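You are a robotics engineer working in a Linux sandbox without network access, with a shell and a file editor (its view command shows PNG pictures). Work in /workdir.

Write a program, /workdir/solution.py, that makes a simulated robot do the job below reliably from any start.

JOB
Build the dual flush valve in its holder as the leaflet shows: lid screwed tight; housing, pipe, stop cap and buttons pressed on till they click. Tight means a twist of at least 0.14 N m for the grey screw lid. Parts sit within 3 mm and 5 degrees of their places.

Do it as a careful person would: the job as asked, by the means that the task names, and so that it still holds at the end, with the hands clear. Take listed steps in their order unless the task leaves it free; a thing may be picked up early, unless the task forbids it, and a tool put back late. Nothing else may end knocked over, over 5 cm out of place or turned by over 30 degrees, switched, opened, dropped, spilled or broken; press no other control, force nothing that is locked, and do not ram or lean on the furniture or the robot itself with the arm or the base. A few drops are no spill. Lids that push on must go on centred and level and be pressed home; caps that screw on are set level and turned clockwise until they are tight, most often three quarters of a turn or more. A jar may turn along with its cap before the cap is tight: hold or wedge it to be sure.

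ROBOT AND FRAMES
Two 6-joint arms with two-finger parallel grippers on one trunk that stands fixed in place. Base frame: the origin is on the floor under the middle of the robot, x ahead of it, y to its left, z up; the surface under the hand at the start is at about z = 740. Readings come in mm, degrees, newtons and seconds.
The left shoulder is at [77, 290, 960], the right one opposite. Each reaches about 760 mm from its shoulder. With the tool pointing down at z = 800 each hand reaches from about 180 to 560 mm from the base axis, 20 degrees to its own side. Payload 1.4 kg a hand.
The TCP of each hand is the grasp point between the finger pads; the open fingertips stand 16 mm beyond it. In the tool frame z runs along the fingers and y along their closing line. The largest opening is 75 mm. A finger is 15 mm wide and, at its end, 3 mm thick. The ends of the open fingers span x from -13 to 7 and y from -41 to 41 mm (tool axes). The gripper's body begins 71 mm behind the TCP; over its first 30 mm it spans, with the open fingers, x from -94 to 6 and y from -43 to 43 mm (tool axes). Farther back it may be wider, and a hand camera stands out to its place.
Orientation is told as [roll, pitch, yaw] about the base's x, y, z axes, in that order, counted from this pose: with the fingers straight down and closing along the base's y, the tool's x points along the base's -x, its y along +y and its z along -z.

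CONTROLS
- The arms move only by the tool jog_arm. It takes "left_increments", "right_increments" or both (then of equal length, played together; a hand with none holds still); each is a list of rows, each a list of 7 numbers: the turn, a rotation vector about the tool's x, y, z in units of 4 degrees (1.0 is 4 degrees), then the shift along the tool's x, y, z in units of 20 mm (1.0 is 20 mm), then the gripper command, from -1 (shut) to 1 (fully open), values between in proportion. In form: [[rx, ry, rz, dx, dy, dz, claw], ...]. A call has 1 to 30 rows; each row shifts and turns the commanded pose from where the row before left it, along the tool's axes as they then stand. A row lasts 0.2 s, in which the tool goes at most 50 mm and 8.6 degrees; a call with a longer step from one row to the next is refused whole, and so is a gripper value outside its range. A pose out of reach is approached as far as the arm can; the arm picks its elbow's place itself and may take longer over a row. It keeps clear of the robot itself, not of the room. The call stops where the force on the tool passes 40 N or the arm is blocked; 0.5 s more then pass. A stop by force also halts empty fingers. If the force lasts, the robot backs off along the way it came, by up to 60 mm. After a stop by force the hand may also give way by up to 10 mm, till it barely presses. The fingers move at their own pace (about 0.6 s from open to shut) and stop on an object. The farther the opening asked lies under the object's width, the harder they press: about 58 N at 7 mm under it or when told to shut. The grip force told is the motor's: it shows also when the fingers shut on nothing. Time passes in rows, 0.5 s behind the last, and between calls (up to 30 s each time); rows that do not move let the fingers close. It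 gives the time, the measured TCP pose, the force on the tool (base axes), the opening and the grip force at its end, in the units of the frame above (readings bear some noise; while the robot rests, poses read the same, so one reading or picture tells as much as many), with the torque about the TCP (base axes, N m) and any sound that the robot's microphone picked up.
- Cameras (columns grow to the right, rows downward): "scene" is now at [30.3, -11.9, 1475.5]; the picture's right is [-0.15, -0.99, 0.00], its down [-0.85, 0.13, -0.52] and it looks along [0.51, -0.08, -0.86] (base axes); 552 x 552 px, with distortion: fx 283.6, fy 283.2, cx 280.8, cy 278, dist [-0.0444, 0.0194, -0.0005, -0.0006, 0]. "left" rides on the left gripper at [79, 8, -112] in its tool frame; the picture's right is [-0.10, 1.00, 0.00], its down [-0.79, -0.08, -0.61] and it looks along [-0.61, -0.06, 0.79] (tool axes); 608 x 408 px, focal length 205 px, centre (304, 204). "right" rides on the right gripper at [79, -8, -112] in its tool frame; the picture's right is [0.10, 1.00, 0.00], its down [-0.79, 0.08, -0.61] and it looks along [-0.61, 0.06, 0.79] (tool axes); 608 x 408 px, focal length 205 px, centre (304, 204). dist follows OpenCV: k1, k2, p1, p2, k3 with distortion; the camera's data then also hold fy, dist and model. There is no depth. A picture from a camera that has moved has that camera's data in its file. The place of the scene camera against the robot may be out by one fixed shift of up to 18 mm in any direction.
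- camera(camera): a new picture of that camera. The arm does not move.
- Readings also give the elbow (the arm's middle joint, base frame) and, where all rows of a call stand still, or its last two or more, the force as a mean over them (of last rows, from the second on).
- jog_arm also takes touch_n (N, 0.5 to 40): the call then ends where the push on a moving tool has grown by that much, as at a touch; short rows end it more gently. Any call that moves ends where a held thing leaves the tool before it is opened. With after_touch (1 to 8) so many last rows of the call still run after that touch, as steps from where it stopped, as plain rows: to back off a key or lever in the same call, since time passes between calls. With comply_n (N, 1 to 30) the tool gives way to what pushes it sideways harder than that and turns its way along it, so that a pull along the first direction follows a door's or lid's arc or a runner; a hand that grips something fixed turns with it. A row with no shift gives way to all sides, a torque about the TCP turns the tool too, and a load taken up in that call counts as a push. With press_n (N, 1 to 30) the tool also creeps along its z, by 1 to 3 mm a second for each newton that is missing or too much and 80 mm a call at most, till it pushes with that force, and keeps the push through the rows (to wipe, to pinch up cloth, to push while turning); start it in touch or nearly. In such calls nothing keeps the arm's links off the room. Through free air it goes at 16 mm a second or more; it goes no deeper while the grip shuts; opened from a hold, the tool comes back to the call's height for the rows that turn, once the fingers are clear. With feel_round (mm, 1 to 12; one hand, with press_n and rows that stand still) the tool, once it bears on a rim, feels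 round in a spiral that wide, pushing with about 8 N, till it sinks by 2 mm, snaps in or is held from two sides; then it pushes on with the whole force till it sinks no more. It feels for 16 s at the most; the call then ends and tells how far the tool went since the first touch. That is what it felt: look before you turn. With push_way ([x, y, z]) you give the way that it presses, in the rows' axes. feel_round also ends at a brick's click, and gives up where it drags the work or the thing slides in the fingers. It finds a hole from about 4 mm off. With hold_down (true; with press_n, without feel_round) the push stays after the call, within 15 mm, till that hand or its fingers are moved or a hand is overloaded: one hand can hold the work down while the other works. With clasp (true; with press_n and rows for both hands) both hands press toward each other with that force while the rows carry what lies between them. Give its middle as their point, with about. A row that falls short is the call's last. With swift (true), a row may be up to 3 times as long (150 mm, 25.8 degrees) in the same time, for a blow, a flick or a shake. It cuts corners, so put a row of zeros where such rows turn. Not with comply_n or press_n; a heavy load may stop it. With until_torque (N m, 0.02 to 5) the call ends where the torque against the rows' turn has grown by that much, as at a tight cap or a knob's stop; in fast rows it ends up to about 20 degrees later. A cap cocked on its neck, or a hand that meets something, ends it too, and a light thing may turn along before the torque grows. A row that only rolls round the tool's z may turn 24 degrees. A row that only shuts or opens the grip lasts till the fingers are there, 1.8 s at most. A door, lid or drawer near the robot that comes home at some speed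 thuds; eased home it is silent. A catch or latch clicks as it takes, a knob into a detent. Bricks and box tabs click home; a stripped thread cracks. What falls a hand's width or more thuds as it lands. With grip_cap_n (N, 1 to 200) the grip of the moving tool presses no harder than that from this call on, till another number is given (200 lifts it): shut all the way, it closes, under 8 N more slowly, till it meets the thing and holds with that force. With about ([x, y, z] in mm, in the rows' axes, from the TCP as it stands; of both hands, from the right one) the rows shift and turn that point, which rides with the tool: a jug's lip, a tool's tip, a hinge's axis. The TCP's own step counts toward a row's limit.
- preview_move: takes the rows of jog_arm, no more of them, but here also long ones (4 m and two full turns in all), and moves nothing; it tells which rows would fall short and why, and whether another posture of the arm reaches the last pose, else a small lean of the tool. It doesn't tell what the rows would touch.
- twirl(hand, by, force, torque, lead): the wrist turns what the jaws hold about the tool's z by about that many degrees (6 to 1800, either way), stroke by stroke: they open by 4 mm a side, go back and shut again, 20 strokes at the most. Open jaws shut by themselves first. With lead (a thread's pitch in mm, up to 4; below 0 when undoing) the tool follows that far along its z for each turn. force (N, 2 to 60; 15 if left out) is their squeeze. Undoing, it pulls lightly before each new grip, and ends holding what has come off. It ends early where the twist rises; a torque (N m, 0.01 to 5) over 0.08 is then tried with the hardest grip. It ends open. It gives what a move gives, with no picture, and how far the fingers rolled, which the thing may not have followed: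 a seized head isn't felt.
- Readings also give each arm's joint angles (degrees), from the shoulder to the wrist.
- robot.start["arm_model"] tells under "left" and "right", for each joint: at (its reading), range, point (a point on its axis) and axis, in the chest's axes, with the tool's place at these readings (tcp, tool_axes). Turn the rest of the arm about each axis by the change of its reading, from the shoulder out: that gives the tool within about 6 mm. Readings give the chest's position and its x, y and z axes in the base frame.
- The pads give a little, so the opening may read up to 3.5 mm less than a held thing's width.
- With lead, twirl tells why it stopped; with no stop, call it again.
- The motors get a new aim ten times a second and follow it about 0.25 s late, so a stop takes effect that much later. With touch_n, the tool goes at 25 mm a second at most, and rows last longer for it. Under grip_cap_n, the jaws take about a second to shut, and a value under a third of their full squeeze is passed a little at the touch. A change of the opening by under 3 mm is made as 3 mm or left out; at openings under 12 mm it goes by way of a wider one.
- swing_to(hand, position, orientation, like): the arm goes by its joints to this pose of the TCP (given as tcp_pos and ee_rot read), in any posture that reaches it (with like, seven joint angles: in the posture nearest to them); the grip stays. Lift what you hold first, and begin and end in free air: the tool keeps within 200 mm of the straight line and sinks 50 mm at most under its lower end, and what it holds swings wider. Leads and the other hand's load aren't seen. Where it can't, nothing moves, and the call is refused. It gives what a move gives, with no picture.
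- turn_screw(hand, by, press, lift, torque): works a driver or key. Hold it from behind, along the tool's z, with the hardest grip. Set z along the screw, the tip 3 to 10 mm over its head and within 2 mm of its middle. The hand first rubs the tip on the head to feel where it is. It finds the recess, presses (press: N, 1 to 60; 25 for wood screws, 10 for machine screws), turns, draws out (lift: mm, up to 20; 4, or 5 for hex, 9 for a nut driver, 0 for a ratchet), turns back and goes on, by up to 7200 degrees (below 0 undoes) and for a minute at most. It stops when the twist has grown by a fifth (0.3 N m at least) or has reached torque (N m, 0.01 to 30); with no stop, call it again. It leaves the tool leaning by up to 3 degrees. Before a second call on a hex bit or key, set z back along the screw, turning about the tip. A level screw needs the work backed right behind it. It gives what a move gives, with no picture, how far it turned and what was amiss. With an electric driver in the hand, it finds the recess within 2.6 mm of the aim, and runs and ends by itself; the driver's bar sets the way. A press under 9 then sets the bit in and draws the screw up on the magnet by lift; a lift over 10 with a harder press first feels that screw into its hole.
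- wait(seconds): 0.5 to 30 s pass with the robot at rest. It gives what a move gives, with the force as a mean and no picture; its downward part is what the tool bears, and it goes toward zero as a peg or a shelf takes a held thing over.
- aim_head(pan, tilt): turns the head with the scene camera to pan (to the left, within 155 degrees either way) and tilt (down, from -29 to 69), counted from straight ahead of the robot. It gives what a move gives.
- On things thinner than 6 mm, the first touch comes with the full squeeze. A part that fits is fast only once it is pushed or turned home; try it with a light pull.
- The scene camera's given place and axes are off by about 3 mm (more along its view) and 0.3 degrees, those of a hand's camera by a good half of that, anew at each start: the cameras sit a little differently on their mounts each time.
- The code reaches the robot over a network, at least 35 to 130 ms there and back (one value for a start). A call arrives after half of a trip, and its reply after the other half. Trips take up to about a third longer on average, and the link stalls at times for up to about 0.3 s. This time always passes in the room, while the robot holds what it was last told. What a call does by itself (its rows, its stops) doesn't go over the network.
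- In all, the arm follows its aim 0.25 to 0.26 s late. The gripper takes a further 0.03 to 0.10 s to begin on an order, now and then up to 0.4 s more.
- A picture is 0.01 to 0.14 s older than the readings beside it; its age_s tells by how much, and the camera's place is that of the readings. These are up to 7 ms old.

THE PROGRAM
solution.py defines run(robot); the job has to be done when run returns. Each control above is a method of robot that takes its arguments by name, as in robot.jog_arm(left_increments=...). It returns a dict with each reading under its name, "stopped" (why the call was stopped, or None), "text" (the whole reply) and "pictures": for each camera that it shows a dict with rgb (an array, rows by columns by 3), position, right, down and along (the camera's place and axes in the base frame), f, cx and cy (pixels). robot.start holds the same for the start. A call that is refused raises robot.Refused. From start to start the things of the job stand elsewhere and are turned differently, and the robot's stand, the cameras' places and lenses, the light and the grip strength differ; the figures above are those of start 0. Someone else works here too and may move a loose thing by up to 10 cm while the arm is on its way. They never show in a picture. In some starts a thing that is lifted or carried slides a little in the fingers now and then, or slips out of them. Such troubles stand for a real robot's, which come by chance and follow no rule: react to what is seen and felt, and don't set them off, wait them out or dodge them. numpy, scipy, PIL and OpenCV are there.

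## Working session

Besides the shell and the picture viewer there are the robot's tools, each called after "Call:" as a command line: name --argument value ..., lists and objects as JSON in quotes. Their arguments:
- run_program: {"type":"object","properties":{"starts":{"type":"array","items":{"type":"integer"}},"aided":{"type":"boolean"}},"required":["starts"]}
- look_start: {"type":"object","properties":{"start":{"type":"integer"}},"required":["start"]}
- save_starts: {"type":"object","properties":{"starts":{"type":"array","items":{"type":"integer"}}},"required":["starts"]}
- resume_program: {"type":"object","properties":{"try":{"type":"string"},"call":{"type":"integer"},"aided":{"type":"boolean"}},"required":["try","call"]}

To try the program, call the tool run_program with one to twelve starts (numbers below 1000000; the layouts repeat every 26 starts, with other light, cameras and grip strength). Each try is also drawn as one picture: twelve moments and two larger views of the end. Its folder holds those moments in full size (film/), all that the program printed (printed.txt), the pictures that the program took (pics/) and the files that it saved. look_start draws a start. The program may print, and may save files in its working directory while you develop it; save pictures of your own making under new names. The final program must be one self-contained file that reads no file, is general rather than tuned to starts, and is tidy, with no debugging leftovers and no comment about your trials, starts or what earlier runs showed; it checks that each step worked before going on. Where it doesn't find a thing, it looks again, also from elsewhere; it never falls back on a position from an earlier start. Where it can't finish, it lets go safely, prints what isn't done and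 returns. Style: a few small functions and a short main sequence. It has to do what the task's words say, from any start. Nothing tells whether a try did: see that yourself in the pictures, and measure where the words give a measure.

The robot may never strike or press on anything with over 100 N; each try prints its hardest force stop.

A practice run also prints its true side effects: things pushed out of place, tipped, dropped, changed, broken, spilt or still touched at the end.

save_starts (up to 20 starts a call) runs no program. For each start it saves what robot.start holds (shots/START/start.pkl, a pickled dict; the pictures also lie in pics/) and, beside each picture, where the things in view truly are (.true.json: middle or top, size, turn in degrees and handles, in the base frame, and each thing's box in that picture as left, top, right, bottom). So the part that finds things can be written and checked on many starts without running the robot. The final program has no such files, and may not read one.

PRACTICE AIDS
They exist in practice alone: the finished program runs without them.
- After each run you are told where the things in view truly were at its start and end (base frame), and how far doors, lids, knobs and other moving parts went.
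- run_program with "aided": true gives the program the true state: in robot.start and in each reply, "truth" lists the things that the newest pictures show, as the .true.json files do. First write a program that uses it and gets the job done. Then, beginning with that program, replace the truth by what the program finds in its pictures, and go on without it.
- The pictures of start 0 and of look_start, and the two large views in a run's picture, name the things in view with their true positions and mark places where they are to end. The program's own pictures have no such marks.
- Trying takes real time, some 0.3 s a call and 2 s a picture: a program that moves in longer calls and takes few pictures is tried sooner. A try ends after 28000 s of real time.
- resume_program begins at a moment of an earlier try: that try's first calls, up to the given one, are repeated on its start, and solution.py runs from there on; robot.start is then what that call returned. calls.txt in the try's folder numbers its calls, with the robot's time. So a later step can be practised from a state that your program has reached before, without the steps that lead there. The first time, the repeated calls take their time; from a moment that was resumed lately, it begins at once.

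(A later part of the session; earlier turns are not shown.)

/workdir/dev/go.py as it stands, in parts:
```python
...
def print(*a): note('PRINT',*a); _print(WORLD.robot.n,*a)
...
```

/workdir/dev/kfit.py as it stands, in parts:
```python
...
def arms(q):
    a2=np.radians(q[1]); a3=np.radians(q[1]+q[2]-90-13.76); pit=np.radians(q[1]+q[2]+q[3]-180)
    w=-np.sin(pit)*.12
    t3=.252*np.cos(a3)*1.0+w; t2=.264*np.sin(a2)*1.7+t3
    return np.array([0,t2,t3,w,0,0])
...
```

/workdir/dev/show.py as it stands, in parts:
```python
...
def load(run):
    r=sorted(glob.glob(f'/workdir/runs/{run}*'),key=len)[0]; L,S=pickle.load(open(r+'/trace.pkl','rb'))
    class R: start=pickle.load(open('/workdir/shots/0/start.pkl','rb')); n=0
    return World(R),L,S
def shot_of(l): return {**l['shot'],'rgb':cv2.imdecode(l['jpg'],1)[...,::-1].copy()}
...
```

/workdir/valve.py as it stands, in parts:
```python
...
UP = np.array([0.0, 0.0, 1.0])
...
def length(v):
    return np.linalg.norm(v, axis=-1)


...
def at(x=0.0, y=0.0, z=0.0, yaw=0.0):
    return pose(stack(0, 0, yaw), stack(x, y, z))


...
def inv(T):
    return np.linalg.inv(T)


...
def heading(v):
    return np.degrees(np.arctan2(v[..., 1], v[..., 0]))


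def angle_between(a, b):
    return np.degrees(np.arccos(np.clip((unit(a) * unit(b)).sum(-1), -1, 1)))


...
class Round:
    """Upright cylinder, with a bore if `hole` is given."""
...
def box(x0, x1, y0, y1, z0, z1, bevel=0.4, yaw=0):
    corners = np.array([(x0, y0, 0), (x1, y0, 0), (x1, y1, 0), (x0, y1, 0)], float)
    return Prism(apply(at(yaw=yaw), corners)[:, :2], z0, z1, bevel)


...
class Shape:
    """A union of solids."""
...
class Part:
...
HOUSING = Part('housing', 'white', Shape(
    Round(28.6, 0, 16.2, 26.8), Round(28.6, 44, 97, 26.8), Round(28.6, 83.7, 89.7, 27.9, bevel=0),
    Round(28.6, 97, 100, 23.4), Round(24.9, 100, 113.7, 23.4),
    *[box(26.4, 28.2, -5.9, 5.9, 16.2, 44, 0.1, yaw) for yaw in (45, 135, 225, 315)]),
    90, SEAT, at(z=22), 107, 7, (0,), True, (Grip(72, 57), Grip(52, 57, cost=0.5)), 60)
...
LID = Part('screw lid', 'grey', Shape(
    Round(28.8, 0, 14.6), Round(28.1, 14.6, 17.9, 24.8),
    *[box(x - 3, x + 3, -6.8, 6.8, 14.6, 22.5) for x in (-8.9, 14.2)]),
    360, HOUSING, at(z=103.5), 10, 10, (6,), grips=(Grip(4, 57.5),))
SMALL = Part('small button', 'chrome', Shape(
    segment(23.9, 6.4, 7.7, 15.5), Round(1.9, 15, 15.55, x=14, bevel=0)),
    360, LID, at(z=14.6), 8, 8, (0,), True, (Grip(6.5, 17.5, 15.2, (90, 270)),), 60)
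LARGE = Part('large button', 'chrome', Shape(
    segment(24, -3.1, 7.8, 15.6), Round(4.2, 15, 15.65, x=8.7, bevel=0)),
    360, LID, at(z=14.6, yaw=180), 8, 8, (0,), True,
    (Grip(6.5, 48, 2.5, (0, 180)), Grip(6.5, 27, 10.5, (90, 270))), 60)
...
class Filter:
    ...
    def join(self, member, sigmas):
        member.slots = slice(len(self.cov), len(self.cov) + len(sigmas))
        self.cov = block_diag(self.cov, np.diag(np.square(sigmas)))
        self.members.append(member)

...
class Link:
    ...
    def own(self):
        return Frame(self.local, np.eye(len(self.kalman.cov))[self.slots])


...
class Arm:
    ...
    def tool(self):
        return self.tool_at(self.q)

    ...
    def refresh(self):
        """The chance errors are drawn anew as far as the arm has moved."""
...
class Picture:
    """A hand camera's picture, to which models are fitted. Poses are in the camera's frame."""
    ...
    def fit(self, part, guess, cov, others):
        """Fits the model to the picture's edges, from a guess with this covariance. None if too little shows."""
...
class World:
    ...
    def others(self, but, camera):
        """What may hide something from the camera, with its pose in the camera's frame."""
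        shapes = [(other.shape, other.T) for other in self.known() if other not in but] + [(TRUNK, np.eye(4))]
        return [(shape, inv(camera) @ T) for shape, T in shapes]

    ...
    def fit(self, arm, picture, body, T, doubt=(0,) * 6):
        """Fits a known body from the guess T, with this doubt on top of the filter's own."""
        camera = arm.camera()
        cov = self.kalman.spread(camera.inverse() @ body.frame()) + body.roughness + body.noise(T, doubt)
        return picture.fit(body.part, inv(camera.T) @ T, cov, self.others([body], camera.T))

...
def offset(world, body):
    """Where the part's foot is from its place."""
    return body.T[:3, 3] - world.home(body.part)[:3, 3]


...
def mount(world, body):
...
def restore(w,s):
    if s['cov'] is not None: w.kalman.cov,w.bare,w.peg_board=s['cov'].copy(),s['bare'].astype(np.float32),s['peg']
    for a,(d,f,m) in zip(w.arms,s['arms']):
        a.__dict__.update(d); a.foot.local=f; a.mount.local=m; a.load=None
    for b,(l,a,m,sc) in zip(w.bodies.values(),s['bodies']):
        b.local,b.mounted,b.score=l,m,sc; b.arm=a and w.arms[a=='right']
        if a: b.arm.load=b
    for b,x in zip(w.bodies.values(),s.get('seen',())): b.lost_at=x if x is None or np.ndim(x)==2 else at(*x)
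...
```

View /workdir/v/a.png

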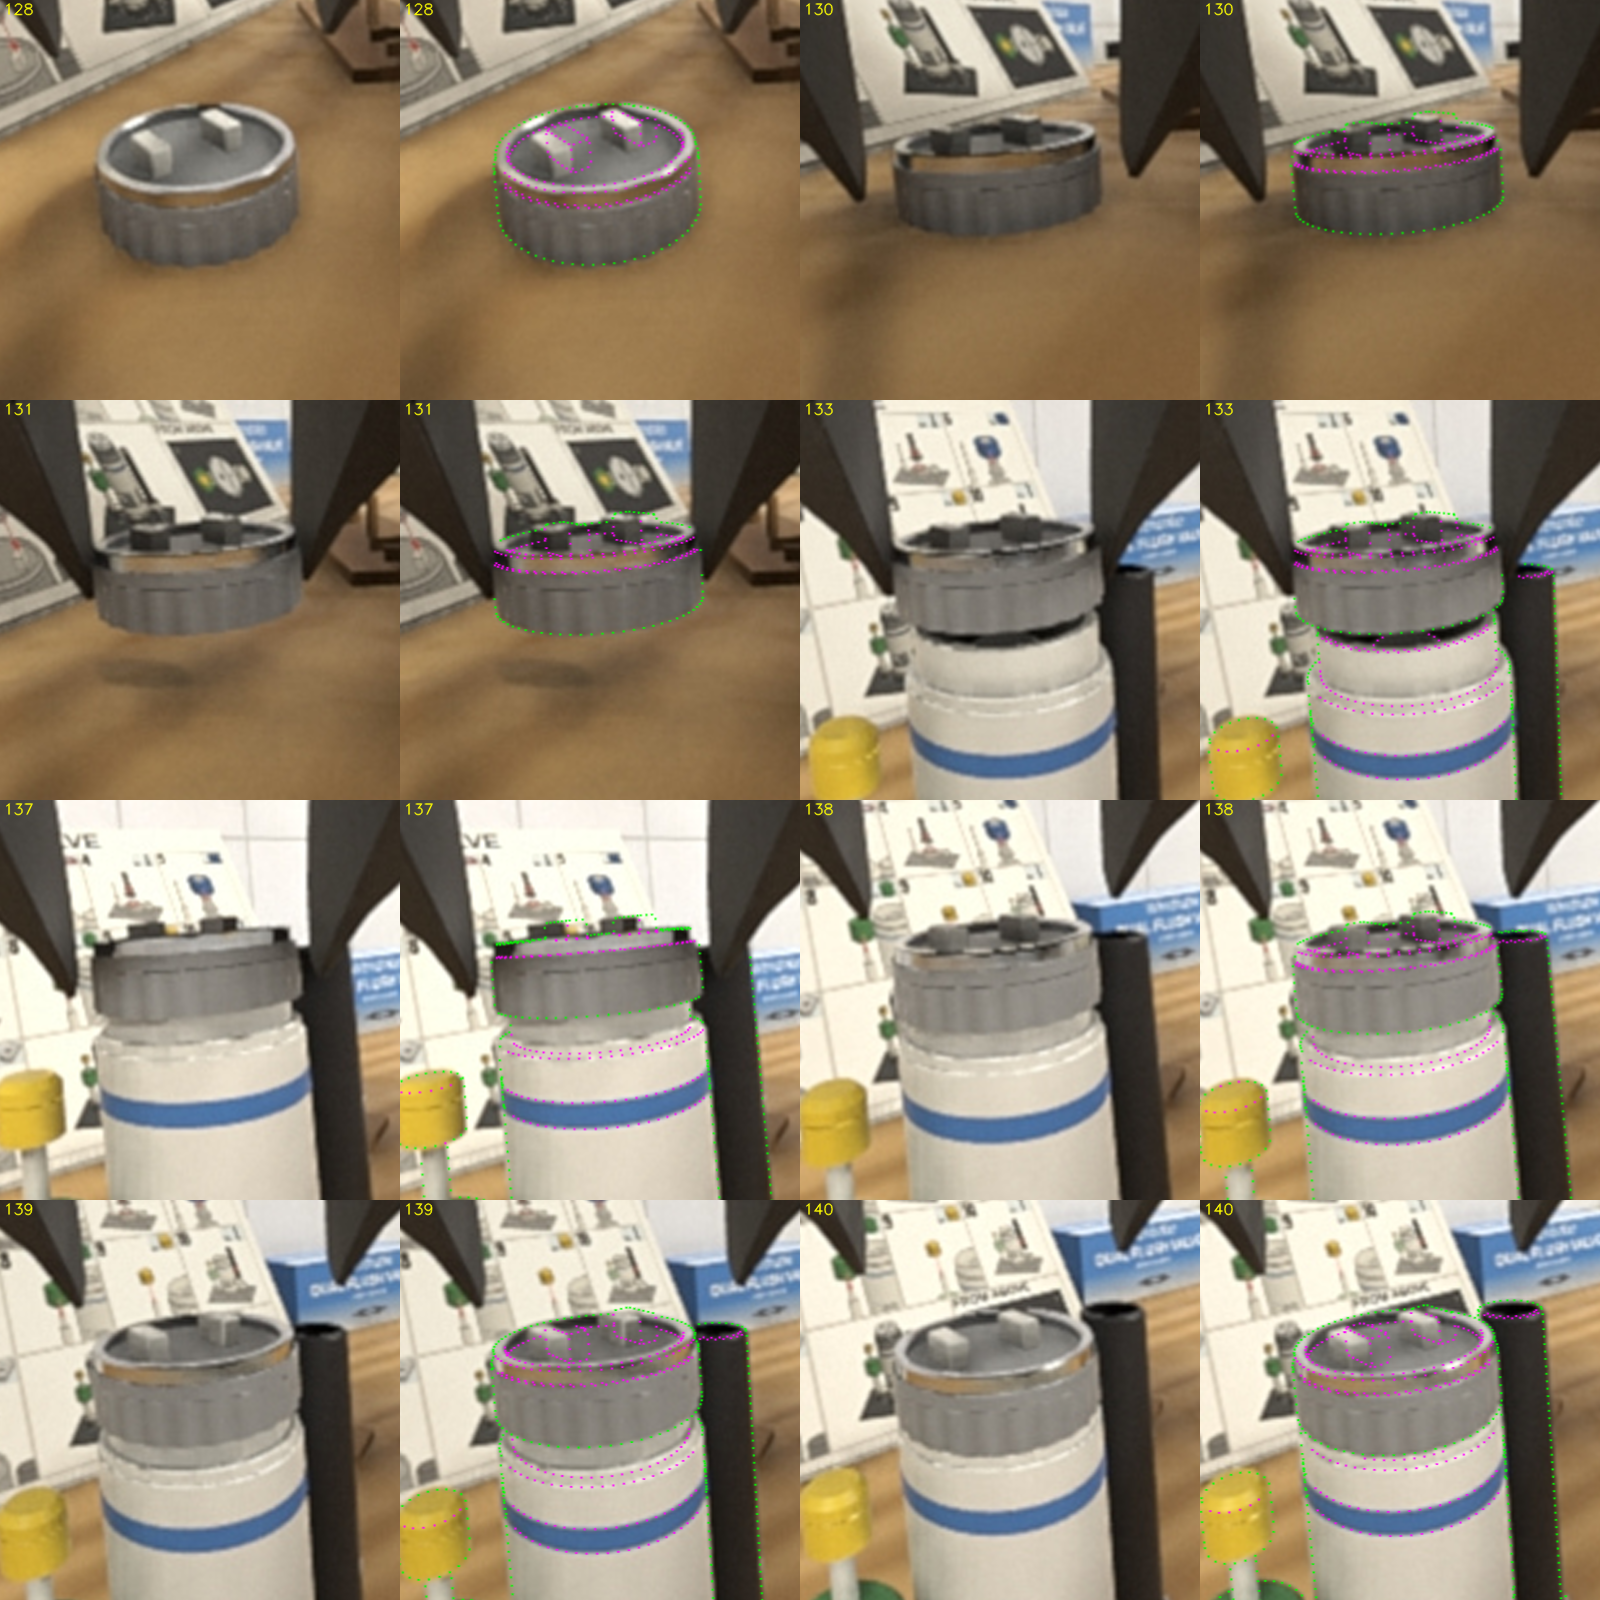

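```bash
cd /workdir; cat src/f_vision.py; cat src/d_filter.py
```

```text
# ---------------------------------------------------------------- pictures

# Colours as log(red / green), log(green / blue) and a small share of the log brightness against the table's.
COLOURS = {'wood': (0.21, 0.39, -0.02), 'black': (0.06, 0.04, -0.17), 'grey': (0.02, 0.02, -0.07),
           'white': (0.01, 0.03, 0.02), 'red': (0.85, 0.12, 0), 'blue': (-0.32, -0.34, -0.04),
           'green': (-0.35, 0.45, -0.04), 'yellow': (0.13, 0.82, 0.02)}
SHADES = {'black': {'grey': 0.7}, 'grey': {'white': 0.7, 'black': 0.7}, 'white': {'grey': 0.7},
          'chrome': {'white': 1, 'grey': 1, 'black': 0.9}}
NORMAL_SAMPLES = np.random.default_rng(1).normal(size=(1500, 6)) * np.linspace(0, 1.5, 1500)[:, None] ** 0.5


def sample(image, uv):
    """Values of the image at pixel positions; zero outside it."""
    flat = uv.reshape(-1, 2).astype(np.float32)
    padded = np.resize(flat, (len(flat) // 256 + 1, 256, 2))
    values = cv2.remap(image, padded, None, cv2.INTER_LINEAR).reshape(-1, *image.shape[2:])
    return values[:len(flat)].reshape(uv.shape[:-1] + image.shape[2:])


def thinned(items, count):
    return items[::len(items) // count + 1]


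@lru_cache(maxsize=None)
def gripper_depth(arm, gap, focal, width, height):
    """For each pixel of a hand camera, how far it sees before it meets its own gripper."""
    u, v = np.meshgrid(np.arange(1, width, 2) - width / 2, np.arange(1, height, 2) - height / 2)
    rays, depth = stack(u / focal, v / focal, 1), np.full(u.shape, 1e4, np.float32)
    near = (np.abs(rays[..., 0]) < 1) & (rays[..., 1] > -0.3)
    steps = np.arange(60.0, 160, 2)
    inside = gripper_distance(apply(arm.mount.local, rays[near][:, None] * steps[:, None]), gap) < 1.5
    depth[near] = np.where(inside.any(1), steps[inside.argmax(1)], 1e4)
    return cv2.resize(depth, (width, height), interpolation=cv2.INTER_NEAREST)


@dataclass
class Edges:
    """Edge points of a model as a camera should see them."""
    points: np.ndarray   # in the part's frame
    pixels: np.ndarray
    normals: np.ndarray  # in the picture
    outer: np.ndarray    # which lie on the silhouette
    J: np.ndarray        # pixels along the normal for a twist of the part
    share: float         # how much of the silhouette is in view


@dataclass
class Fit:
    T: np.ndarray        # the part's pose in the camera's frame
    info: np.ndarray
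    pull: np.ndarray
    score: float         # how well the edges agree
    proof: float         # the same, cut for a part that is largely hidden or off its colour


class Picture:
    """A hand camera's picture, to which models are fitted. Poses are in the camera's frame."""

    def __init__(self, shot, arm):
        self.focal, self.centre = shot['f'], np.array([shot['cx'], shot['cy']]) - 0.5
        self.rgb = cv2.GaussianBlur(shot['rgb'].astype(np.float32), (0, 0), 0.6)
        self.depth = gripper_depth(arm, round(arm.gap), self.focal, *self.rgb.shape[1::-1]).copy()
        self.depth[:3] = self.depth[-3:] = self.depth[:, :3] = self.depth[:, -3:] = 0
        self.faint = (3 + 0.05 * self.rgb.mean(2, keepdims=True))
        self.dx, self.dy = (cv2.Scharr(self.rgb, -1, *order) / 32 / self.faint for order in ((1, 0), (0, 1)))
        self.classes, self.maps = self.classify(), {}

    def classify(self):
        """Each pixel's chance of being of each colour. The grey gripper serves as the white reference."""
        logs = np.log(self.rgb + 4)
        hue = -np.diff(logs, axis=2)
        hue -= np.median(hue[-78:-8, 250:360], axis=(0, 1))
        wood = length(hue - COLOURS['wood'][:2]) < 0.12
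        light = np.median(logs[wood, 0]) if wood.sum() > 500 else np.log(170)
        values = np.dstack([hue, 0.15 * (logs.max(2) - light)])
        chances = {name: np.exp(-length(values - np.float32(c)) / 0.035) + 1e-30 for name, c in COLOURS.items()}
        total = sum(chances.values())
        return {name: (chance / total).astype(np.float32) for name, chance in chances.items()}

    def tint(self, colour, blur=0.7):
        if (colour, blur) not in self.maps:
            shades = {**SHADES.get(colour, {}), colour: 1}
            chance = sum(share * self.classes[name] for name, share in shades.items() if name in self.classes)
            self.maps[colour, blur] = cv2.GaussianBlur(chance, (0, 0), blur)
        return self.maps[colour, blur]

    def directions(self, blur):
        """The edges' directions, as doubled angles so that dark-light and light-dark agree."""
        if blur not in self.maps:
            xx, yy, xy = (self.dx ** 2).sum(2), (self.dy ** 2).sum(2), (self.dx * self.dy).sum(2)
            field = np.dstack([xx - yy, 2 * xy]) / (xx + yy + 1.5)[..., None]
            self.maps[blur] = cv2.GaussianBlur(field, (0, 0), blur)
        return self.maps[blur]

    def project(self, points):
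        return points[..., :2] / np.maximum(points[..., 2:], 1) * self.focal + self.centre

    def in_view(self, points, others=()):
        seen = (points[..., 2] > 30) & (points[..., 2] < sample(self.depth, self.project(points).round()))
        for shape, T in others:
            if seen.any() and length(np.cross(unit(points[seen]), apply(T, shape.middle))).min() < shape.reach:
                seen[seen] = ~shape.hides(apply(inv(T), points[seen]), inv(T)[:3, 3], -0.5)
        return seen

    def cover(self, shapes):
        """Which pixels these shapes take up, roughly."""
        mask = np.zeros(self.depth.shape, np.float32)
        for points in (apply(T, shape.cloud[:300]) for shape, T in shapes):
            if points[:, 2].min() > 30:
                cv2.fillConvexPoly(mask, cv2.convexHull(self.project(points).astype(np.int32)), 1)
        return mask

    def edges(self, shape, T, others):
        p, normal, outer = shape.outline(inv(T)[:3, 3])
        points, N = apply(T, p), normal @ T[:3, :3].T
        pixels, seen = self.project(points), self.in_view(points, others)
        share = seen[outer].mean() if outer.any() else 0.0
        inner, rim = np.flatnonzero(seen & ~outer), np.flatnonzero(seen & outer)
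        if len(inner) and len(rim):
            apart, nearest = cKDTree(pixels[rim]).query(pixels[inner])
            seen[inner[(apart < 3) & (np.abs((N[rim[nearest]] * N[inner]).sum(1)) > 0.7)]] = False
        p, N, normal = p[seen], N[seen], normal[seen]
        rate = normal * self.focal / (points[seen, 2] * length(N[:, :2]))[:, None]
        return Edges(p, pixels[seen], unit(N[:, :2]), outer[seen], np.c_[RAD * np.cross(p, rate), rate], share)

    def peaks(self, edges, span):
        """Offsets along each normal at which the picture has an edge, and how clear each is."""
        offsets = np.arange(-span, span + 0.1, 0.5)
        uv = edges.pixels[:, None] + offsets[:, None] * edges.normals[:, None]
        dx, dy, nx, ny = sample(self.dx, uv), sample(self.dy, uv), *edges.normals.T[..., None, None]
        across, along = cv2.GaussianBlur(length(dx * nx + dy * ny), (3, 1), 0), length(dx * ny - dy * nx)
        left, middle, right = across[:, :-2], across[:, 1:-1], across[:, 2:]
        peak = (middle > left) & (middle >= right) & (middle > 2 * along[:, 1:-1])
        offsets = offsets[1:-1] + peak * 0.25 * (left - right) / np.minimum(left + right - 2 * middle, -1e-6)
        return offsets, peak * middle ** 2 / (middle ** 2 + 1)

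    def coloured(self, part, T):
        """Points of the part that should show its colour. Chrome mirrors the table except on top."""
        cloud = part.shape.cloud
        if part.colour == 'chrome':
            cloud = cloud[cloud[:, 2] > cloud[:, 2].max() - 1.5]
        return cloud[:120]

    def search(self, part, T, cov, edges, others):
        """The best of many poses drawn about T, in ever closer rounds."""
        keep = thinned(np.flatnonzero(edges.outer), 110), thinned(np.flatnonzero(~edges.outer), 50)
        keep = np.concatenate(keep)
        points, normals = edges.points[keep], edges.normals[keep]
        doubled = np.c_[normals[:, 0] ** 2 - normals[:, 1] ** 2, 2 * normals.prod(1)] / len(keep)
        inside = self.coloured(part, T)
        inside = inside[self.in_view(apply(T, inside), others)][:40]
        draws = NORMAL_SAMPLES @ np.linalg.cholesky(cov).T * [1, 1, part.symmetry > 0, 1, 1, 1]
        spread, best, size = np.sqrt(((edges.J @ cov) * edges.J).sum(1).mean()), np.zeros(6), 1.0
        while spread * size > 1.2:
            blur = float(np.clip(np.round(spread * size / 3), 1, 6))
            steps = best + size * draws
            poses = nudged(T, steps)
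            score = (sample(self.directions(blur), self.project(apply(poses, points))) * doubled).sum((1, 2))
            score *= 1 + 0.5 * blur
            if len(inside):
                score += sample(self.tint(part.colour, blur), self.project(apply(poses, inside))).mean(1)
            best = steps[np.argmax(score - 0.004 * ((steps @ inv(cov)) * steps).sum(1))]
            size /= 2.5
        return best

    def fit(self, part, guess, cov, others):
        """Fits the model to the picture's edges, from a guess with this covariance. None if too little shows."""
        cov = cov + np.diag([0, 0, 400 * (part.symmetry == 0), 0, 0, 0])
        T, prior = guess, inv(cov)
        for span, sigma in ((0, 0), (4, 1.6), (3, 0.9), (2.5, 0.6)):
            edges = self.edges(part.shape, T, others)
            if edges.share < 0.2 or edges.outer.sum() < 6:
                return None
            if not span:
                T = nudged(T, self.search(part, T, cov, edges, others))
                continue
            offsets, clear = self.peaks(edges, span)
            J, step = np.c_[edges.J, edges.outer], np.zeros(7)
            trust = np.where(edges.outer, 1, 0.5) * min(0.3, 50 / len(J)) / sigma ** 2
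            off = np.r_[twist(inv(guess) @ T), 0]
            stiff = block_diag(prior, 1 / 0.2 ** 2)
            for _ in range(5):
                near = clear * np.exp(-0.5 * ((offsets - (J @ step)[:, None]) / sigma) ** 2)
                found = near.sum(1) / (near.sum(1) + 0.25)
                miss = (near * offsets).sum(1) / (near.sum(1) + 1e-9)
                info, pull = (J.T * found * trust) @ J, J.T @ (found * trust * miss)
                step = np.linalg.solve(info + stiff, pull - stiff @ off)
            T = nudged(T, step[:6])
        spill = info[:6, 6] / (info[6, 6] + stiff[6, 6])
        info, pull = info[:6, :6] - np.outer(spill, info[6, :6]), pull[:6] - spill * pull[6]
        inside = apply(T, self.coloured(part, T))
        inside = inside[self.in_view(inside, others)]
        colour = sample(self.tint(part.colour), self.project(inside)).mean() if len(inside) else 0.5
        support = np.average(found, weights=np.where(edges.outer, 1, 0.4)) / 0.75
        score = support * min(1, 0.55 + 0.65 * colour)
        return Fit(T, info, pull + info @ off[:6], score, score * min(1, 0.3 + edges.share) * min(1, 0.3 + colour))
# ---------------------------------------------------------------- estimation

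class Frame:
    """A pose, and its twist for a change of the filter's state."""

    def __init__(self, T, J):
        self.T, self.J = T, J

    def __matmul__(self, other):
        return Frame(self.T @ other.T, adjoint(other.T) @ self.J + other.J)

    def inverse(self):
        return Frame(inv(self.T), -adjoint(inv(self.T)) @ self.J)


class Filter:
    """Kalman filter over the errors of its members' estimates."""

    def __init__(self):
        self.cov, self.members = np.zeros((0, 0)), []

    def join(self, member, sigmas):
        member.slots = slice(len(self.cov), len(self.cov) + len(sigmas))
        self.cov = block_diag(self.cov, np.diag(np.square(sigmas)))
        self.members.append(member)

    def spread(self, frame):
        return frame.J @ self.cov @ frame.J.T

    def update(self, frame, info, pull, noise=0):
        """Takes in a measurement of the frame's twist: its information matrix, and that times the twist."""
        shared = self.cov @ frame.J.T
        gain = shared @ inv(np.eye(6) + info @ (frame.J @ shared + noise))
        self.cov = self.cov - gain @ info @ shared.T
        self.cov = (self.cov + self.cov.T) / 2
        for member in self.members:
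            member.nudge(gain[member.slots] @ pull)

    def expect(self, frame, T, sigmas):
        """Takes in that the frame is known to lie at T."""
        info = np.diag(1 / np.square(sigmas))
        self.update(frame, info, info @ twist(inv(frame.T) @ T))

    def redefine(self, slots, J, noise):
        """Some slots become a linear function of the state, plus noise."""
        F = np.eye(len(self.cov))
        F[slots] = J
        self.cov = F @ self.cov @ F.T
        self.cov[slots, slots] += noise


class Link:
    """A pose that the filter estimates."""

    def __init__(self, kalman, T, sigmas):
        self.kalman, self.local = kalman, T
        kalman.join(self, sigmas)

    def nudge(self, step):
        if self.local is not None:
            self.local = nudged(self.local, step)

    def own(self):
        return Frame(self.local, np.eye(len(self.kalman.cov))[self.slots])


class Body(Link):
    """What is believed about a part: where it is, and which arm holds it."""

    def __init__(self, kalman, part):
        super().__init__(kalman, None, np.zeros(6))
        self.part, self.shape = part, part.shape
        self.arm, self.mounted, self.clicked, self.score = None, False, False, 0.0
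        self.lost_at, self.last_rest, self.attempt, self.bad_views = None, None, 0, []
        self.roughness = np.diag(np.square([8 / self.shape.reach] * 3 + [0.15] * 3))  # of any fit to a picture

    @property
    def known(self):
        return self.local is not None

    @property
    def T(self):
        return self.arm.tool @ self.local if self.arm else self.local

    @property
    def centre(self):
        return apply(self.T, self.shape.middle)

    def frame(self):
        return self.arm.frame() @ self.own() if self.arm else self.own()

    def noise(self, T, sigmas):
        """Covariance of the twist at T, for errors about the part's middle or, if it is held, about the pads."""
        A = adjoint(inv(self.arm.pads if self.arm else at(*apply(T, self.shape.middle))) @ T)
        return A @ np.diag(np.square(sigmas)) @ A.T

    def put(self, T, sigmas):
        self.local, self.arm = T, None
        self.kalman.redefine(self.slots, 0, self.noise(T, sigmas))

    def loosen(self, sigmas):
        self.kalman.cov[self.slots, self.slots] += self.noise(self.T, sigmas)

    def loosen_roll(self):
        """The housing rolls at a touch, and only its windows show it."""
        self.kalman.cov[self.slots, self.slots][2, 2] += 100 * (self.part is HOUSING)

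    def move(self, T, sigmas):
        """The part is found to be at T, this far from where it was believed to be."""
        frame = self.own() @ Frame(inv(self.T) @ T, 0)
        self.local = frame.T
        self.kalman.redefine(self.slots, frame.J, self.noise(T, sigmas))

    def hand_to(self, arm):
        """From now on the part moves with this arm, or with none."""
        frame = arm.frame().inverse() @ self.frame() if arm else self.frame()
        self.local, self.arm = frame.T, arm
        self.kalman.redefine(self.slots, frame.J, 0)

    def forget(self):
        self.lost_at = self.T
        self.local, self.arm, self.mounted, self.score = None, None, False, 0.0
```

```bash
cd /workdir; nproc; ls runs | sed 's/_start.*//' | sort | uniq -c | tail -12; cat > dev/lidway.py <<'E'
# evidence for the lid's way, true minus flipped, in every stored look
import sys; sys.path.insert(0,'/workdir/dev'); sys.path.insert(0,'/workdir')
from show import *
from multiprocessing import Pool
STEMS=Part('stems','grey',Shape(*[box(x-3,x+3,-6.8,6.8,14.6,22.5) for x in (-8.9,14.2)]),360)
RIM=Shape(Round(28.8,0,14.6),Round(28.1,14.6,17.9,24.8))
def one(run):
    w,L,S=load(run); out=[]; b=w.bodies[LID]
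    for i,l in enumerate(L):
        t=l['truth'].get(LID.name)
        if l['scores'].get(LID.name) is None or not t or l['body'] in (SMALL.name,LARGE.name): continue
        restore(w,l['state']); a=w.arms[l['arm']=='right']; a.refresh(); cam=a.tool@a.mount.local
        if not b.known or length(b.centre-t['centre'])>20: continue
        pic=Picture(shot_of(l),a); err=(heading(b.T[:3,0])-t['yaw']+180)%360-180
        T=b.T if abs(err)<90 else b.T@at(yaw=180); others=w.others([b],cam)
        cov=np.diag(np.square([.5,.5,3,.5,.5,.5]))
        f=[pic.fit(LID,inv(cam)@T@at(yaw=y),cov,others) for y in (0,180)]
        g=[pic.fit(STEMS,inv(cam)@T@at(yaw=y),cov,others+[(RIM,inv(cam)@T)]) for y in (0,180)]
        out.append((run,i+1,l['body']==LID.name,bool(b.arm),length(cam[:3,3]-b.centre),angle_between(cam[:3,3]-b.centre,UP),err,
                    f[0].score-f[1].score if all(f) else np.nan,g[0].score-g[1].score if all(g) else np.nan,g[0].score if g[0] else np.nan))
    return out
if __name__=='__main__':
    runs=[r.split('/')[-2] for p in sys.argv[1:] for r in sorted(glob.glob(f'/workdir/runs/{p}_*/trace.pkl'))]
    R=sum(Pool(4).map(one,runs,1),[]); pickle.dump(R,open('/tmp/lidway.pkl','wb'))
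E
export OMP_NUM_THREADS=1 OPENBLAS_NUM_THREADS=1; time python dev/lidway.py 044 042 039 034
```

```text
2
      1 033
     12 034
     10 035
     12 036
      1 037
      1 038
     12 039
      1 040
      1 041
     12 042
     12 043
     12 044
real	7m13.988s
user	13m25.421s
sys	0m36.783s
```

```bash
cd /workdir; cat > /tmp/a.py <<'E'
import pickle,numpy as np,collections
np.set_printoptions(suppress=True,precision=2,linewidth=200)
R=pickle.load(open('/tmp/lidway.pkl','rb'))
A=np.array([r[2:] for r in R],float)
print(len(A))
for name,m in (('near<160',A[:,2]<160),('160-250',(A[:,2]>=160)&(A[:,2]<250)),('>250',A[:,2]>=250)):
  for n2,m2 in (('steep<50',A[:,3]<50),('50-68',(A[:,3]>=50)&(A[:,3]<68)),('68-78',(A[:,3]>=68)&(A[:,3]<78)),('>78',A[:,3]>=78)):
    k=m&m2
    if k.sum()<3: continue
    print(name,n2,k.sum(),'whole',np.nanpercentile(A[k,5],[1,10,50]),'stems',np.nanpercentile(A[k,6],[1,10,50]),'nan',np.isnan(A[k,6]).sum(), 'wrong', (np.abs(A[k,4])>90).sum())
by=collections.defaultdict(list)
for r in R: by[r[0]].append(r)
for run,rs in by.items():
    before=[r for r in rs if not r[2]]; own=[r for r in rs if r[2]]
    print(run[:3],run[9:],'before: n',len(before),'wrong',sum(abs(r[6])>90 for r in before),'sum %.2f %.2f'%(np.nansum([r[7] for r in before]),np.nansum([r[8] for r in before])),'| own',' '.join('%s%d/%d'%('X' if abs(r[6])>90 else '',100*np.nan_to_num(r[7]),100*np.nan_to_num(r[8])) for r in own[:8]))
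E
python /tmp/a.py
```

```text
3526
near<160 steep<50 233 whole [0.03 0.05 0.08] stems [0.22 0.35 0.47] nan 8 wrong 0
near<160 50-68 152 whole [0.02 0.04 0.06] stems [0.05 0.14 0.37] nan 2 wrong 0
near<160 68-78 48 whole [-0.03  0.01  0.07] stems [-0.25 -0.03  0.28] nan 0 wrong 5
near<160 >78 25 whole [0.01 0.02 0.05] stems [0.02 0.09 0.16] nan 0 wrong 7
160-250 steep<50 363 whole [-0.01  0.02  0.07] stems [0.17 0.28 0.46] nan 60 wrong 6
160-250 50-68 171 whole [-0.01  0.04  0.06] stems [0.07 0.21 0.4 ] nan 22 wrong 14
160-250 68-78 6 whole [0.   0.02 0.03] stems [0.02 0.04 0.27] nan 1 wrong 3
>250 steep<50 1329 whole [-0.03  0.02  0.06] stems [0.05 0.21 0.4 ] nan 152 wrong 122
>250 50-68 997 whole [-0.04 -0.    0.04] stems [-0.16  0.03  0.29] nan 176 wrong 131
>250 68-78 199 whole [-0.05 -0.02  0.02] stems [-0.23 -0.06  0.12] nan 38 wrong 69
>250 >78 3 whole [-0.23 -0.18  0.08] stems [-0.34 -0.26  0.1 ] nan 0 wrong 1
044 100 before: n 57 wrong 0 sum 3.39 23.25 | own 4/48 4/48 6/57 7/57 9/58 6/58 8/60 7/51
044 102 before: n 49 wrong 0 sum 1.01 4.47 | own 4/35 2/40 7/42 8/42 7/41 7/26 9/34 6/29
044 124 before: n 81 wrong 0 sum 2.99 25.59 | own 4/38 8/33 6/29 9/26 6/15 5/20 5/18 5/23
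044 135 before: n 52 wrong 0 sum 2.40 15.02 | own 8/34 6/41 7/34 5/38 11/53 10/55 12/50 12/56
044 136 before: n 75 wrong 0 sum 5.00 19.86 | own 5/54 8/55 5/44 7/40 5/41 3/39 4/35 5/37
044 137 before: n 50 wrong 0 sum 3.23 17.00 | own 7/38 8/59 6/35 10/43 10/38 6/29 8/24 8/34
044 138 before: n 33 wrong 0 sum 0.62 3.80 | own 7/19 3/-20 8/27 6/17 6/17 2/12 5/17 2/4
044 139 before: n 99 wrong 0 sum 5.11 28.83 | own 1/21 2/36 3/33 7/40 6/42 8/41 7/35 6/39
044 140 before: n 100 wrong 100 sum 3.44 19.08 | own X3/42 X6/22 X0/0 X0/0 X8/7 X8/13 X6/10 X6/13
044 141 before: n 91 wrong 0 sum 6.11 33.81 | own 7/39 7/42 7/40 10/39 9/38 11/41 10/41 7/45
044 142 before: n 65 wrong 0 sum 3.44 15.22 | own 7/32 6/42 7/39 9/50 10/46 7/49 8/46 9/51
044 74 before: n 90 wrong 0 sum 5.03 31.26 | own 5/46 4/52 4/51 7/53 3/43 3/33 4/42 3/44
042 112 before: n 27 wrong 0 sum 0.94 4.30 | own 5/17 4/0 4/15 5/16 3/17 6/20 6/12 4/8
042 113 before: n 90 wrong 0 sum 5.22 26.00 | own 2/34 4/40 5/40 6/43 8/44 8/46 7/45 6/49
042 114 before: n 86 wrong 86 sum 2.93 16.59 | own 8/47 9/42 6/18 4/10 7/12 7/53 4/48 5/47
042 115 before: n 55 wrong 0 sum 3.98 19.43 | own 6/31 8/37 7/40 11/52 7/38 7/36 6/36 10/37
042 116 before: n 59 wrong 0 sum 3.32 13.31 | own 5/33 6/37 5/46 7/39 10/42 8/45 10/47 8/45
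042 117 before: n 46 wrong 0 sum 2.99 19.48 | own 6/19 4/21 4/0 4/5 6/22 7/19 7/17 5/23
042 118 before: n 66 wrong 0 sum 3.03 13.55 | own 8/53 7/57 10/52 11/57 10/48 9/44 10/48 8/46
042 120 before: n 61 wrong 0 sum 2.34 21.87 | own 6/49 6/46 6/48 10/50 8/43 10/45 10/44 8/42
042 121 before: n 50 wrong 0 sum 2.35 10.91 | own 9/66 5/56 6/53 7/49 7/50 6/58 8/61 7/64
042 122 before: n 79 wrong 3 sum 3.87 20.10 | own 4/16 3/12 -2/-22 -1/-27 -3/-23 4/44 8/51 9/46
042 123 before: n 85 wrong 0 sum 4.35 22.04 | own 8/47 8/53 7/43 10/41 8/34 10/31 9/34 8/44
039 100 before: n 82 wrong 0 sum 5.10 35.62 | own 3/40 7/49 6/63 7/53 5/41 5/42 5/42 5/42
039 101 before: n 52 wrong 0 sum 2.18 10.48 | own 7/29 6/23 4/20 2/26 6/16 6/18 6/20 7/30
039 102 before: n 47 wrong 0 sum 0.65 2.39 | own 5/42 2/26 8/40 7/32 3/31 4/39 4/31 5/35
039 103 before: n 25 wrong 0 sum 1.13 5.37 | own 5/67 9/60 8/68 11/68 7/64 9/60 6/66 11/65
039 104 before: n 72 wrong 0 sum 5.50 27.34 | own 8/53 9/60 10/47 9/54 10/48 9/50 11/51 10/48
039 105 before: n 11 wrong 0 sum 0.37 3.61 | own 7/44 8/49 10/30 12/38 5/21 6/7 5/15 5/19
039 106 before: n 74 wrong 0 sum 5.05 31.32 | own 10/36 8/45 8/35 8/35 6/15 5/12 4/13 6/10
039 107 before: n 55 wrong 0 sum 1.84 19.61 | own 6/61 4/47 4/61 5/53 8/60 8/57 8/51 8/50
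039 108 before: n 49 wrong 0 sum 2.70 14.38 | own 4/44 4/49 8/55 6/56 6/48 5/48 6/43 4/41
039 109 before: n 58 wrong 0 sum 2.95 16.13 | own 
039 110 before: n 68 wrong 0 sum 3.43 16.59 | own 7/53 10/56 7/47 9/61 6/45 7/43 6/47 8/47
039 111 before: n 56 wrong 0 sum 3.43 20.63 | own 5/34 6/35 6/32 8/32 5/31 7/26 7/22 5/21
034 55 before: n 69 wrong 0 sum 1.94 23.12 | own 6/57 4/52 3/57 6/48 8/43 6/38 6/44 5/37
034 69 before: n 57 wrong 0 sum 2.90 11.79 | own 5/62 7/55 6/48 8/50 9/55 7/55 8/56 9/58
034 70 before: n 83 wrong 83 sum 3.77 21.29 | own 6/18 9/32 7/16 6/11 1/-1 7/-8 7/54 10/72
034 71 before: n 83 wrong 0 sum 5.22 22.33 | own 8/51 9/57 9/49 11/48 7/50 9/53 7/52 10/52
034 72 before: n 76 wrong 0 sum 3.44 25.63 | own 6/33 6/28 7/24 8/26 6/14 6/19 8/26 4/14
034 73 before: n 73 wrong 73 sum 2.86 28.53 | own 3/37 2/42 4/44 -14/16 5/48 6/35 4/38 4/30
034 74 before: n 59 wrong 0 sum 3.31 22.10 | own 5/49 4/43 6/59 7/63 4/49 5/49 5/51 5/49
034 75 before: n 47 wrong 0 sum 1.78 10.37 | own 8/36 8/26 5/22 6/7 5/19 4/11 5/5 5/7
034 76 before: n 46 wrong 0 sum 0.87 5.23 | own 7/52 4/40 10/52 9/38 6/42 7/39 10/40 10/40
034 77 before: n 27 wrong 0 sum 1.35 8.46 | own 7/54 7/67 9/71 8/71 9/67 10/61 11/67 7/69
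034 82 before: n 53 wrong 0 sum 2.36 12.56 | own 6/46 3/50 8/57 6/42 6/41 6/44 5/53 6/48
034 94 before: n 55 wrong 0 sum 2.56 19.66 | own 7/48 6/49 8/44 9/41 9/49 7/44 7/41 8/43
```

```bash
cd /workdir; cat > /tmp/a.py <<'E'
import pickle,numpy as np,collections
np.set_printoptions(suppress=True,precision=2,linewidth=200)
R=pickle.load(open('/tmp/lidway.pkl','rb'))
A=np.array([r[2:] for r in R],float)
e=np.abs((A[:,4]+90)%180-90)
print('own err pct',np.percentile(e[A[:,0]>0],[50,90,99,100]),'before',np.percentile(e[A[:,0]==0],[50,90,99,100]))
print([(r[0],r[1],round(r[6])) for r,x in zip(R,e) if x>8 and r[2]])
for lim in (55,60,64,68,72):
  for d in (200,250,300,999):
    k=(A[:,3]<lim)&(A[:,2]<d)&~np.isnan(A[:,6]); print(lim,d,k.sum(),'<-.1:',(A[k,6]<-.1).sum(),'<-.05:',(A[k,6]<-.05).sum(),'>.1: %.2f'%(A[k,6]>.1).mean())
first={}
for r in R:
    if r[2]: first.setdefault(r[0],r)
print(sorted((round(r[5]),round(r[4]),round(r[8],2)) for r in first.values()))
E
python /tmp/a.py
cat > dev/roll.py <<'E'
# evidence for the housing's roll in every stored look of the upright housing
import sys; sys.path.insert(0,'/workdir/dev'); sys.path.insert(0,'/workdir')
from show import *
from multiprocessing import Pool
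POSTS=Part('posts','white',Shape(*[box(26.4,28.2,-5.9,5.9,16.2,44,0.1,yaw) for yaw in (45,135,225,315)]),90)
RINGS=Shape(Round(28.6,0,16.2,26.8),Round(28.6,44,97,26.8))
YAWS=(0,-23,23,45)
def one(run):
    w,L,S=load(run); out=[]; b=w.bodies[HOUSING]
    for i,l in enumerate(L):
        t=l['truth'].get(HOUSING.name)
        if l['scores'].get(HOUSING.name) is None or not t or l['body']!=HOUSING.name or t['tilt']>10: continue
        restore(w,l['state']); a=w.arms[l['arm']=='right']; a.refresh(); cam=a.tool@a.mount.local
        if not b.known or length(b.centre-t['centre'])>20: continue
        pic=Picture(shot_of(l),a); err=(heading(b.T[:3,0])-t['yaw']+45)%90-45
        T=b.T@at(yaw=-err); others=w.others([b],cam)
        cov=np.diag(np.square([.3,.3,2,.3,.3,.3]))
        f=[pic.fit(HOUSING,inv(cam)@T@at(yaw=y),cov,others) for y in YAWS]
        g=[pic.fit(POSTS,inv(cam)@T@at(yaw=y),cov,others+[(RINGS,inv(cam)@T)]) for y in YAWS]
        out.append((run,i+1,bool(b.arm),float(offset(w,b)[2]),angle_between(cam[:3,3]-b.T[:3,3],UP),err,[x.score if x else np.nan for x in f],[x.score if x else np.nan for x in g]))
    return out
if __name__=='__main__':
    runs=[r.split('/')[-2] for p in sys.argv[1:] for r in sorted(glob.glob(f'/workdir/runs/{p}_*/trace.pkl'))]
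    R=sum(Pool(2).map(one,runs,1),[]); pickle.dump(R,open('/tmp/roll.pkl','wb'))
E
export OMP_NUM_THREADS=1 OPENBLAS_NUM_THREADS=1; time python dev/roll.py 044 042 039 034
```

```text
own err pct [0.62 1.43 2.39 3.  ] before [ 0.86  2.26  5.47 11.4 ]
[]
55 200 460 <-.1: 0 <-.05: 0 >.1: 1.00
55 250 599 <-.1: 0 <-.05: 0 >.1: 1.00
55 300 1097 <-.1: 0 <-.05: 1 >.1: 0.98
55 999 2042 <-.1: 0 <-.05: 1 >.1: 0.98
60 200 547 <-.1: 0 <-.05: 0 >.1: 1.00
60 250 736 <-.1: 0 <-.05: 0 >.1: 1.00
60 300 1307 <-.1: 0 <-.05: 1 >.1: 0.98
60 999 2407 <-.1: 0 <-.05: 1 >.1: 0.98
64 200 576 <-.1: 0 <-.05: 0 >.1: 0.99
64 250 786 <-.1: 0 <-.05: 0 >.1: 0.99
64 300 1402 <-.1: 0 <-.05: 1 >.1: 0.98
64 999 2627 <-.1: 15 <-.05: 21 >.1: 0.96
68 200 612 <-.1: 0 <-.05: 0 >.1: 0.99
68 250 827 <-.1: 0 <-.05: 0 >.1: 0.99
68 300 1471 <-.1: 0 <-.05: 1 >.1: 0.97
68 999 2825 <-.1: 26 <-.05: 36 >.1: 0.94
72 200 648 <-.1: 0 <-.05: 0 >.1: 0.98
72 250 866 <-.1: 0 <-.05: 0 >.1: 0.98
72 300 1545 <-.1: 1 <-.05: 2 >.1: 0.97
72 999 2964 <-.1: 32 <-.05: 47 >.1: 0.93
[(20, 174, np.float64(0.53)), (21, 179, np.float64(0.33)), (21, 179, np.float64(0.49)), (21, 180, np.float64(0.49)), (22, 174, np.float64(0.54)), (22, 179, np.float64(0.33)), (27, 178, np.float64(0.67)), (28, 172, np.float64(0.31)), (28, 175, np.float64(0.54)), (28, 180, np.float64(0.4)), (33, 174, np.float64(0.34)), (33, 174, np.float64(0.46)), (34, 175, np.float64(0.45)), (34, 177, np.float64(0.35)), (35, 171, np.float64(0.22)), (39, 169, np.float64(0.4)), (39, 173, np.float64(0.48)), (39, 174, np.float64(0.52)), (40, 168, np.float64(0.38)), (40, 168, np.float64(0.46)), (40, 170, np.float64(0.34)), (40, 171, np.float64(0.47)), (40, 171, np.float64(0.49)), (45, 169, np.float64(0.61)), (45, 170, np.float64(0.62)), (45, 171, np.float64(0.54)), (45, 176, np.float64(0.66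)), (46, 170, np.float64(0.58)), (47, 166, np.float64(0.53)), (47, 170, np.float64(0.45)), (51, 171, np.float64(0.34)), (52, 170, np.float64(0.39)), (53, 167, np.float64(0.3)), (53, 167, np.float64(0.36)), (53, 168, np.float64(0.2)), (53, 170, np.float64(0.37)), (55, 170, np.float64(0.38)), (56, 159, np.float64(0.36)), (57, 164, np.float64(0.52)), (57, 166, np.float64(0.47)), (58, 163, np.float64(0.43)), (59, 164, np.float64(0.19)), (63, 162, np.float64(0.17)), (63, 162, np.float64(0.42)), (70, 149, np.float64(0.19)), (71, 156, np.float64(0.18))]
real	2m8.681s
user	3m54.239s
sys	0m8.121s
```

```bash
cd /workdir; python dev/show.py 044_start140 70 71 72 73 77 84 90 92 -r
```

```text
(no output)
```

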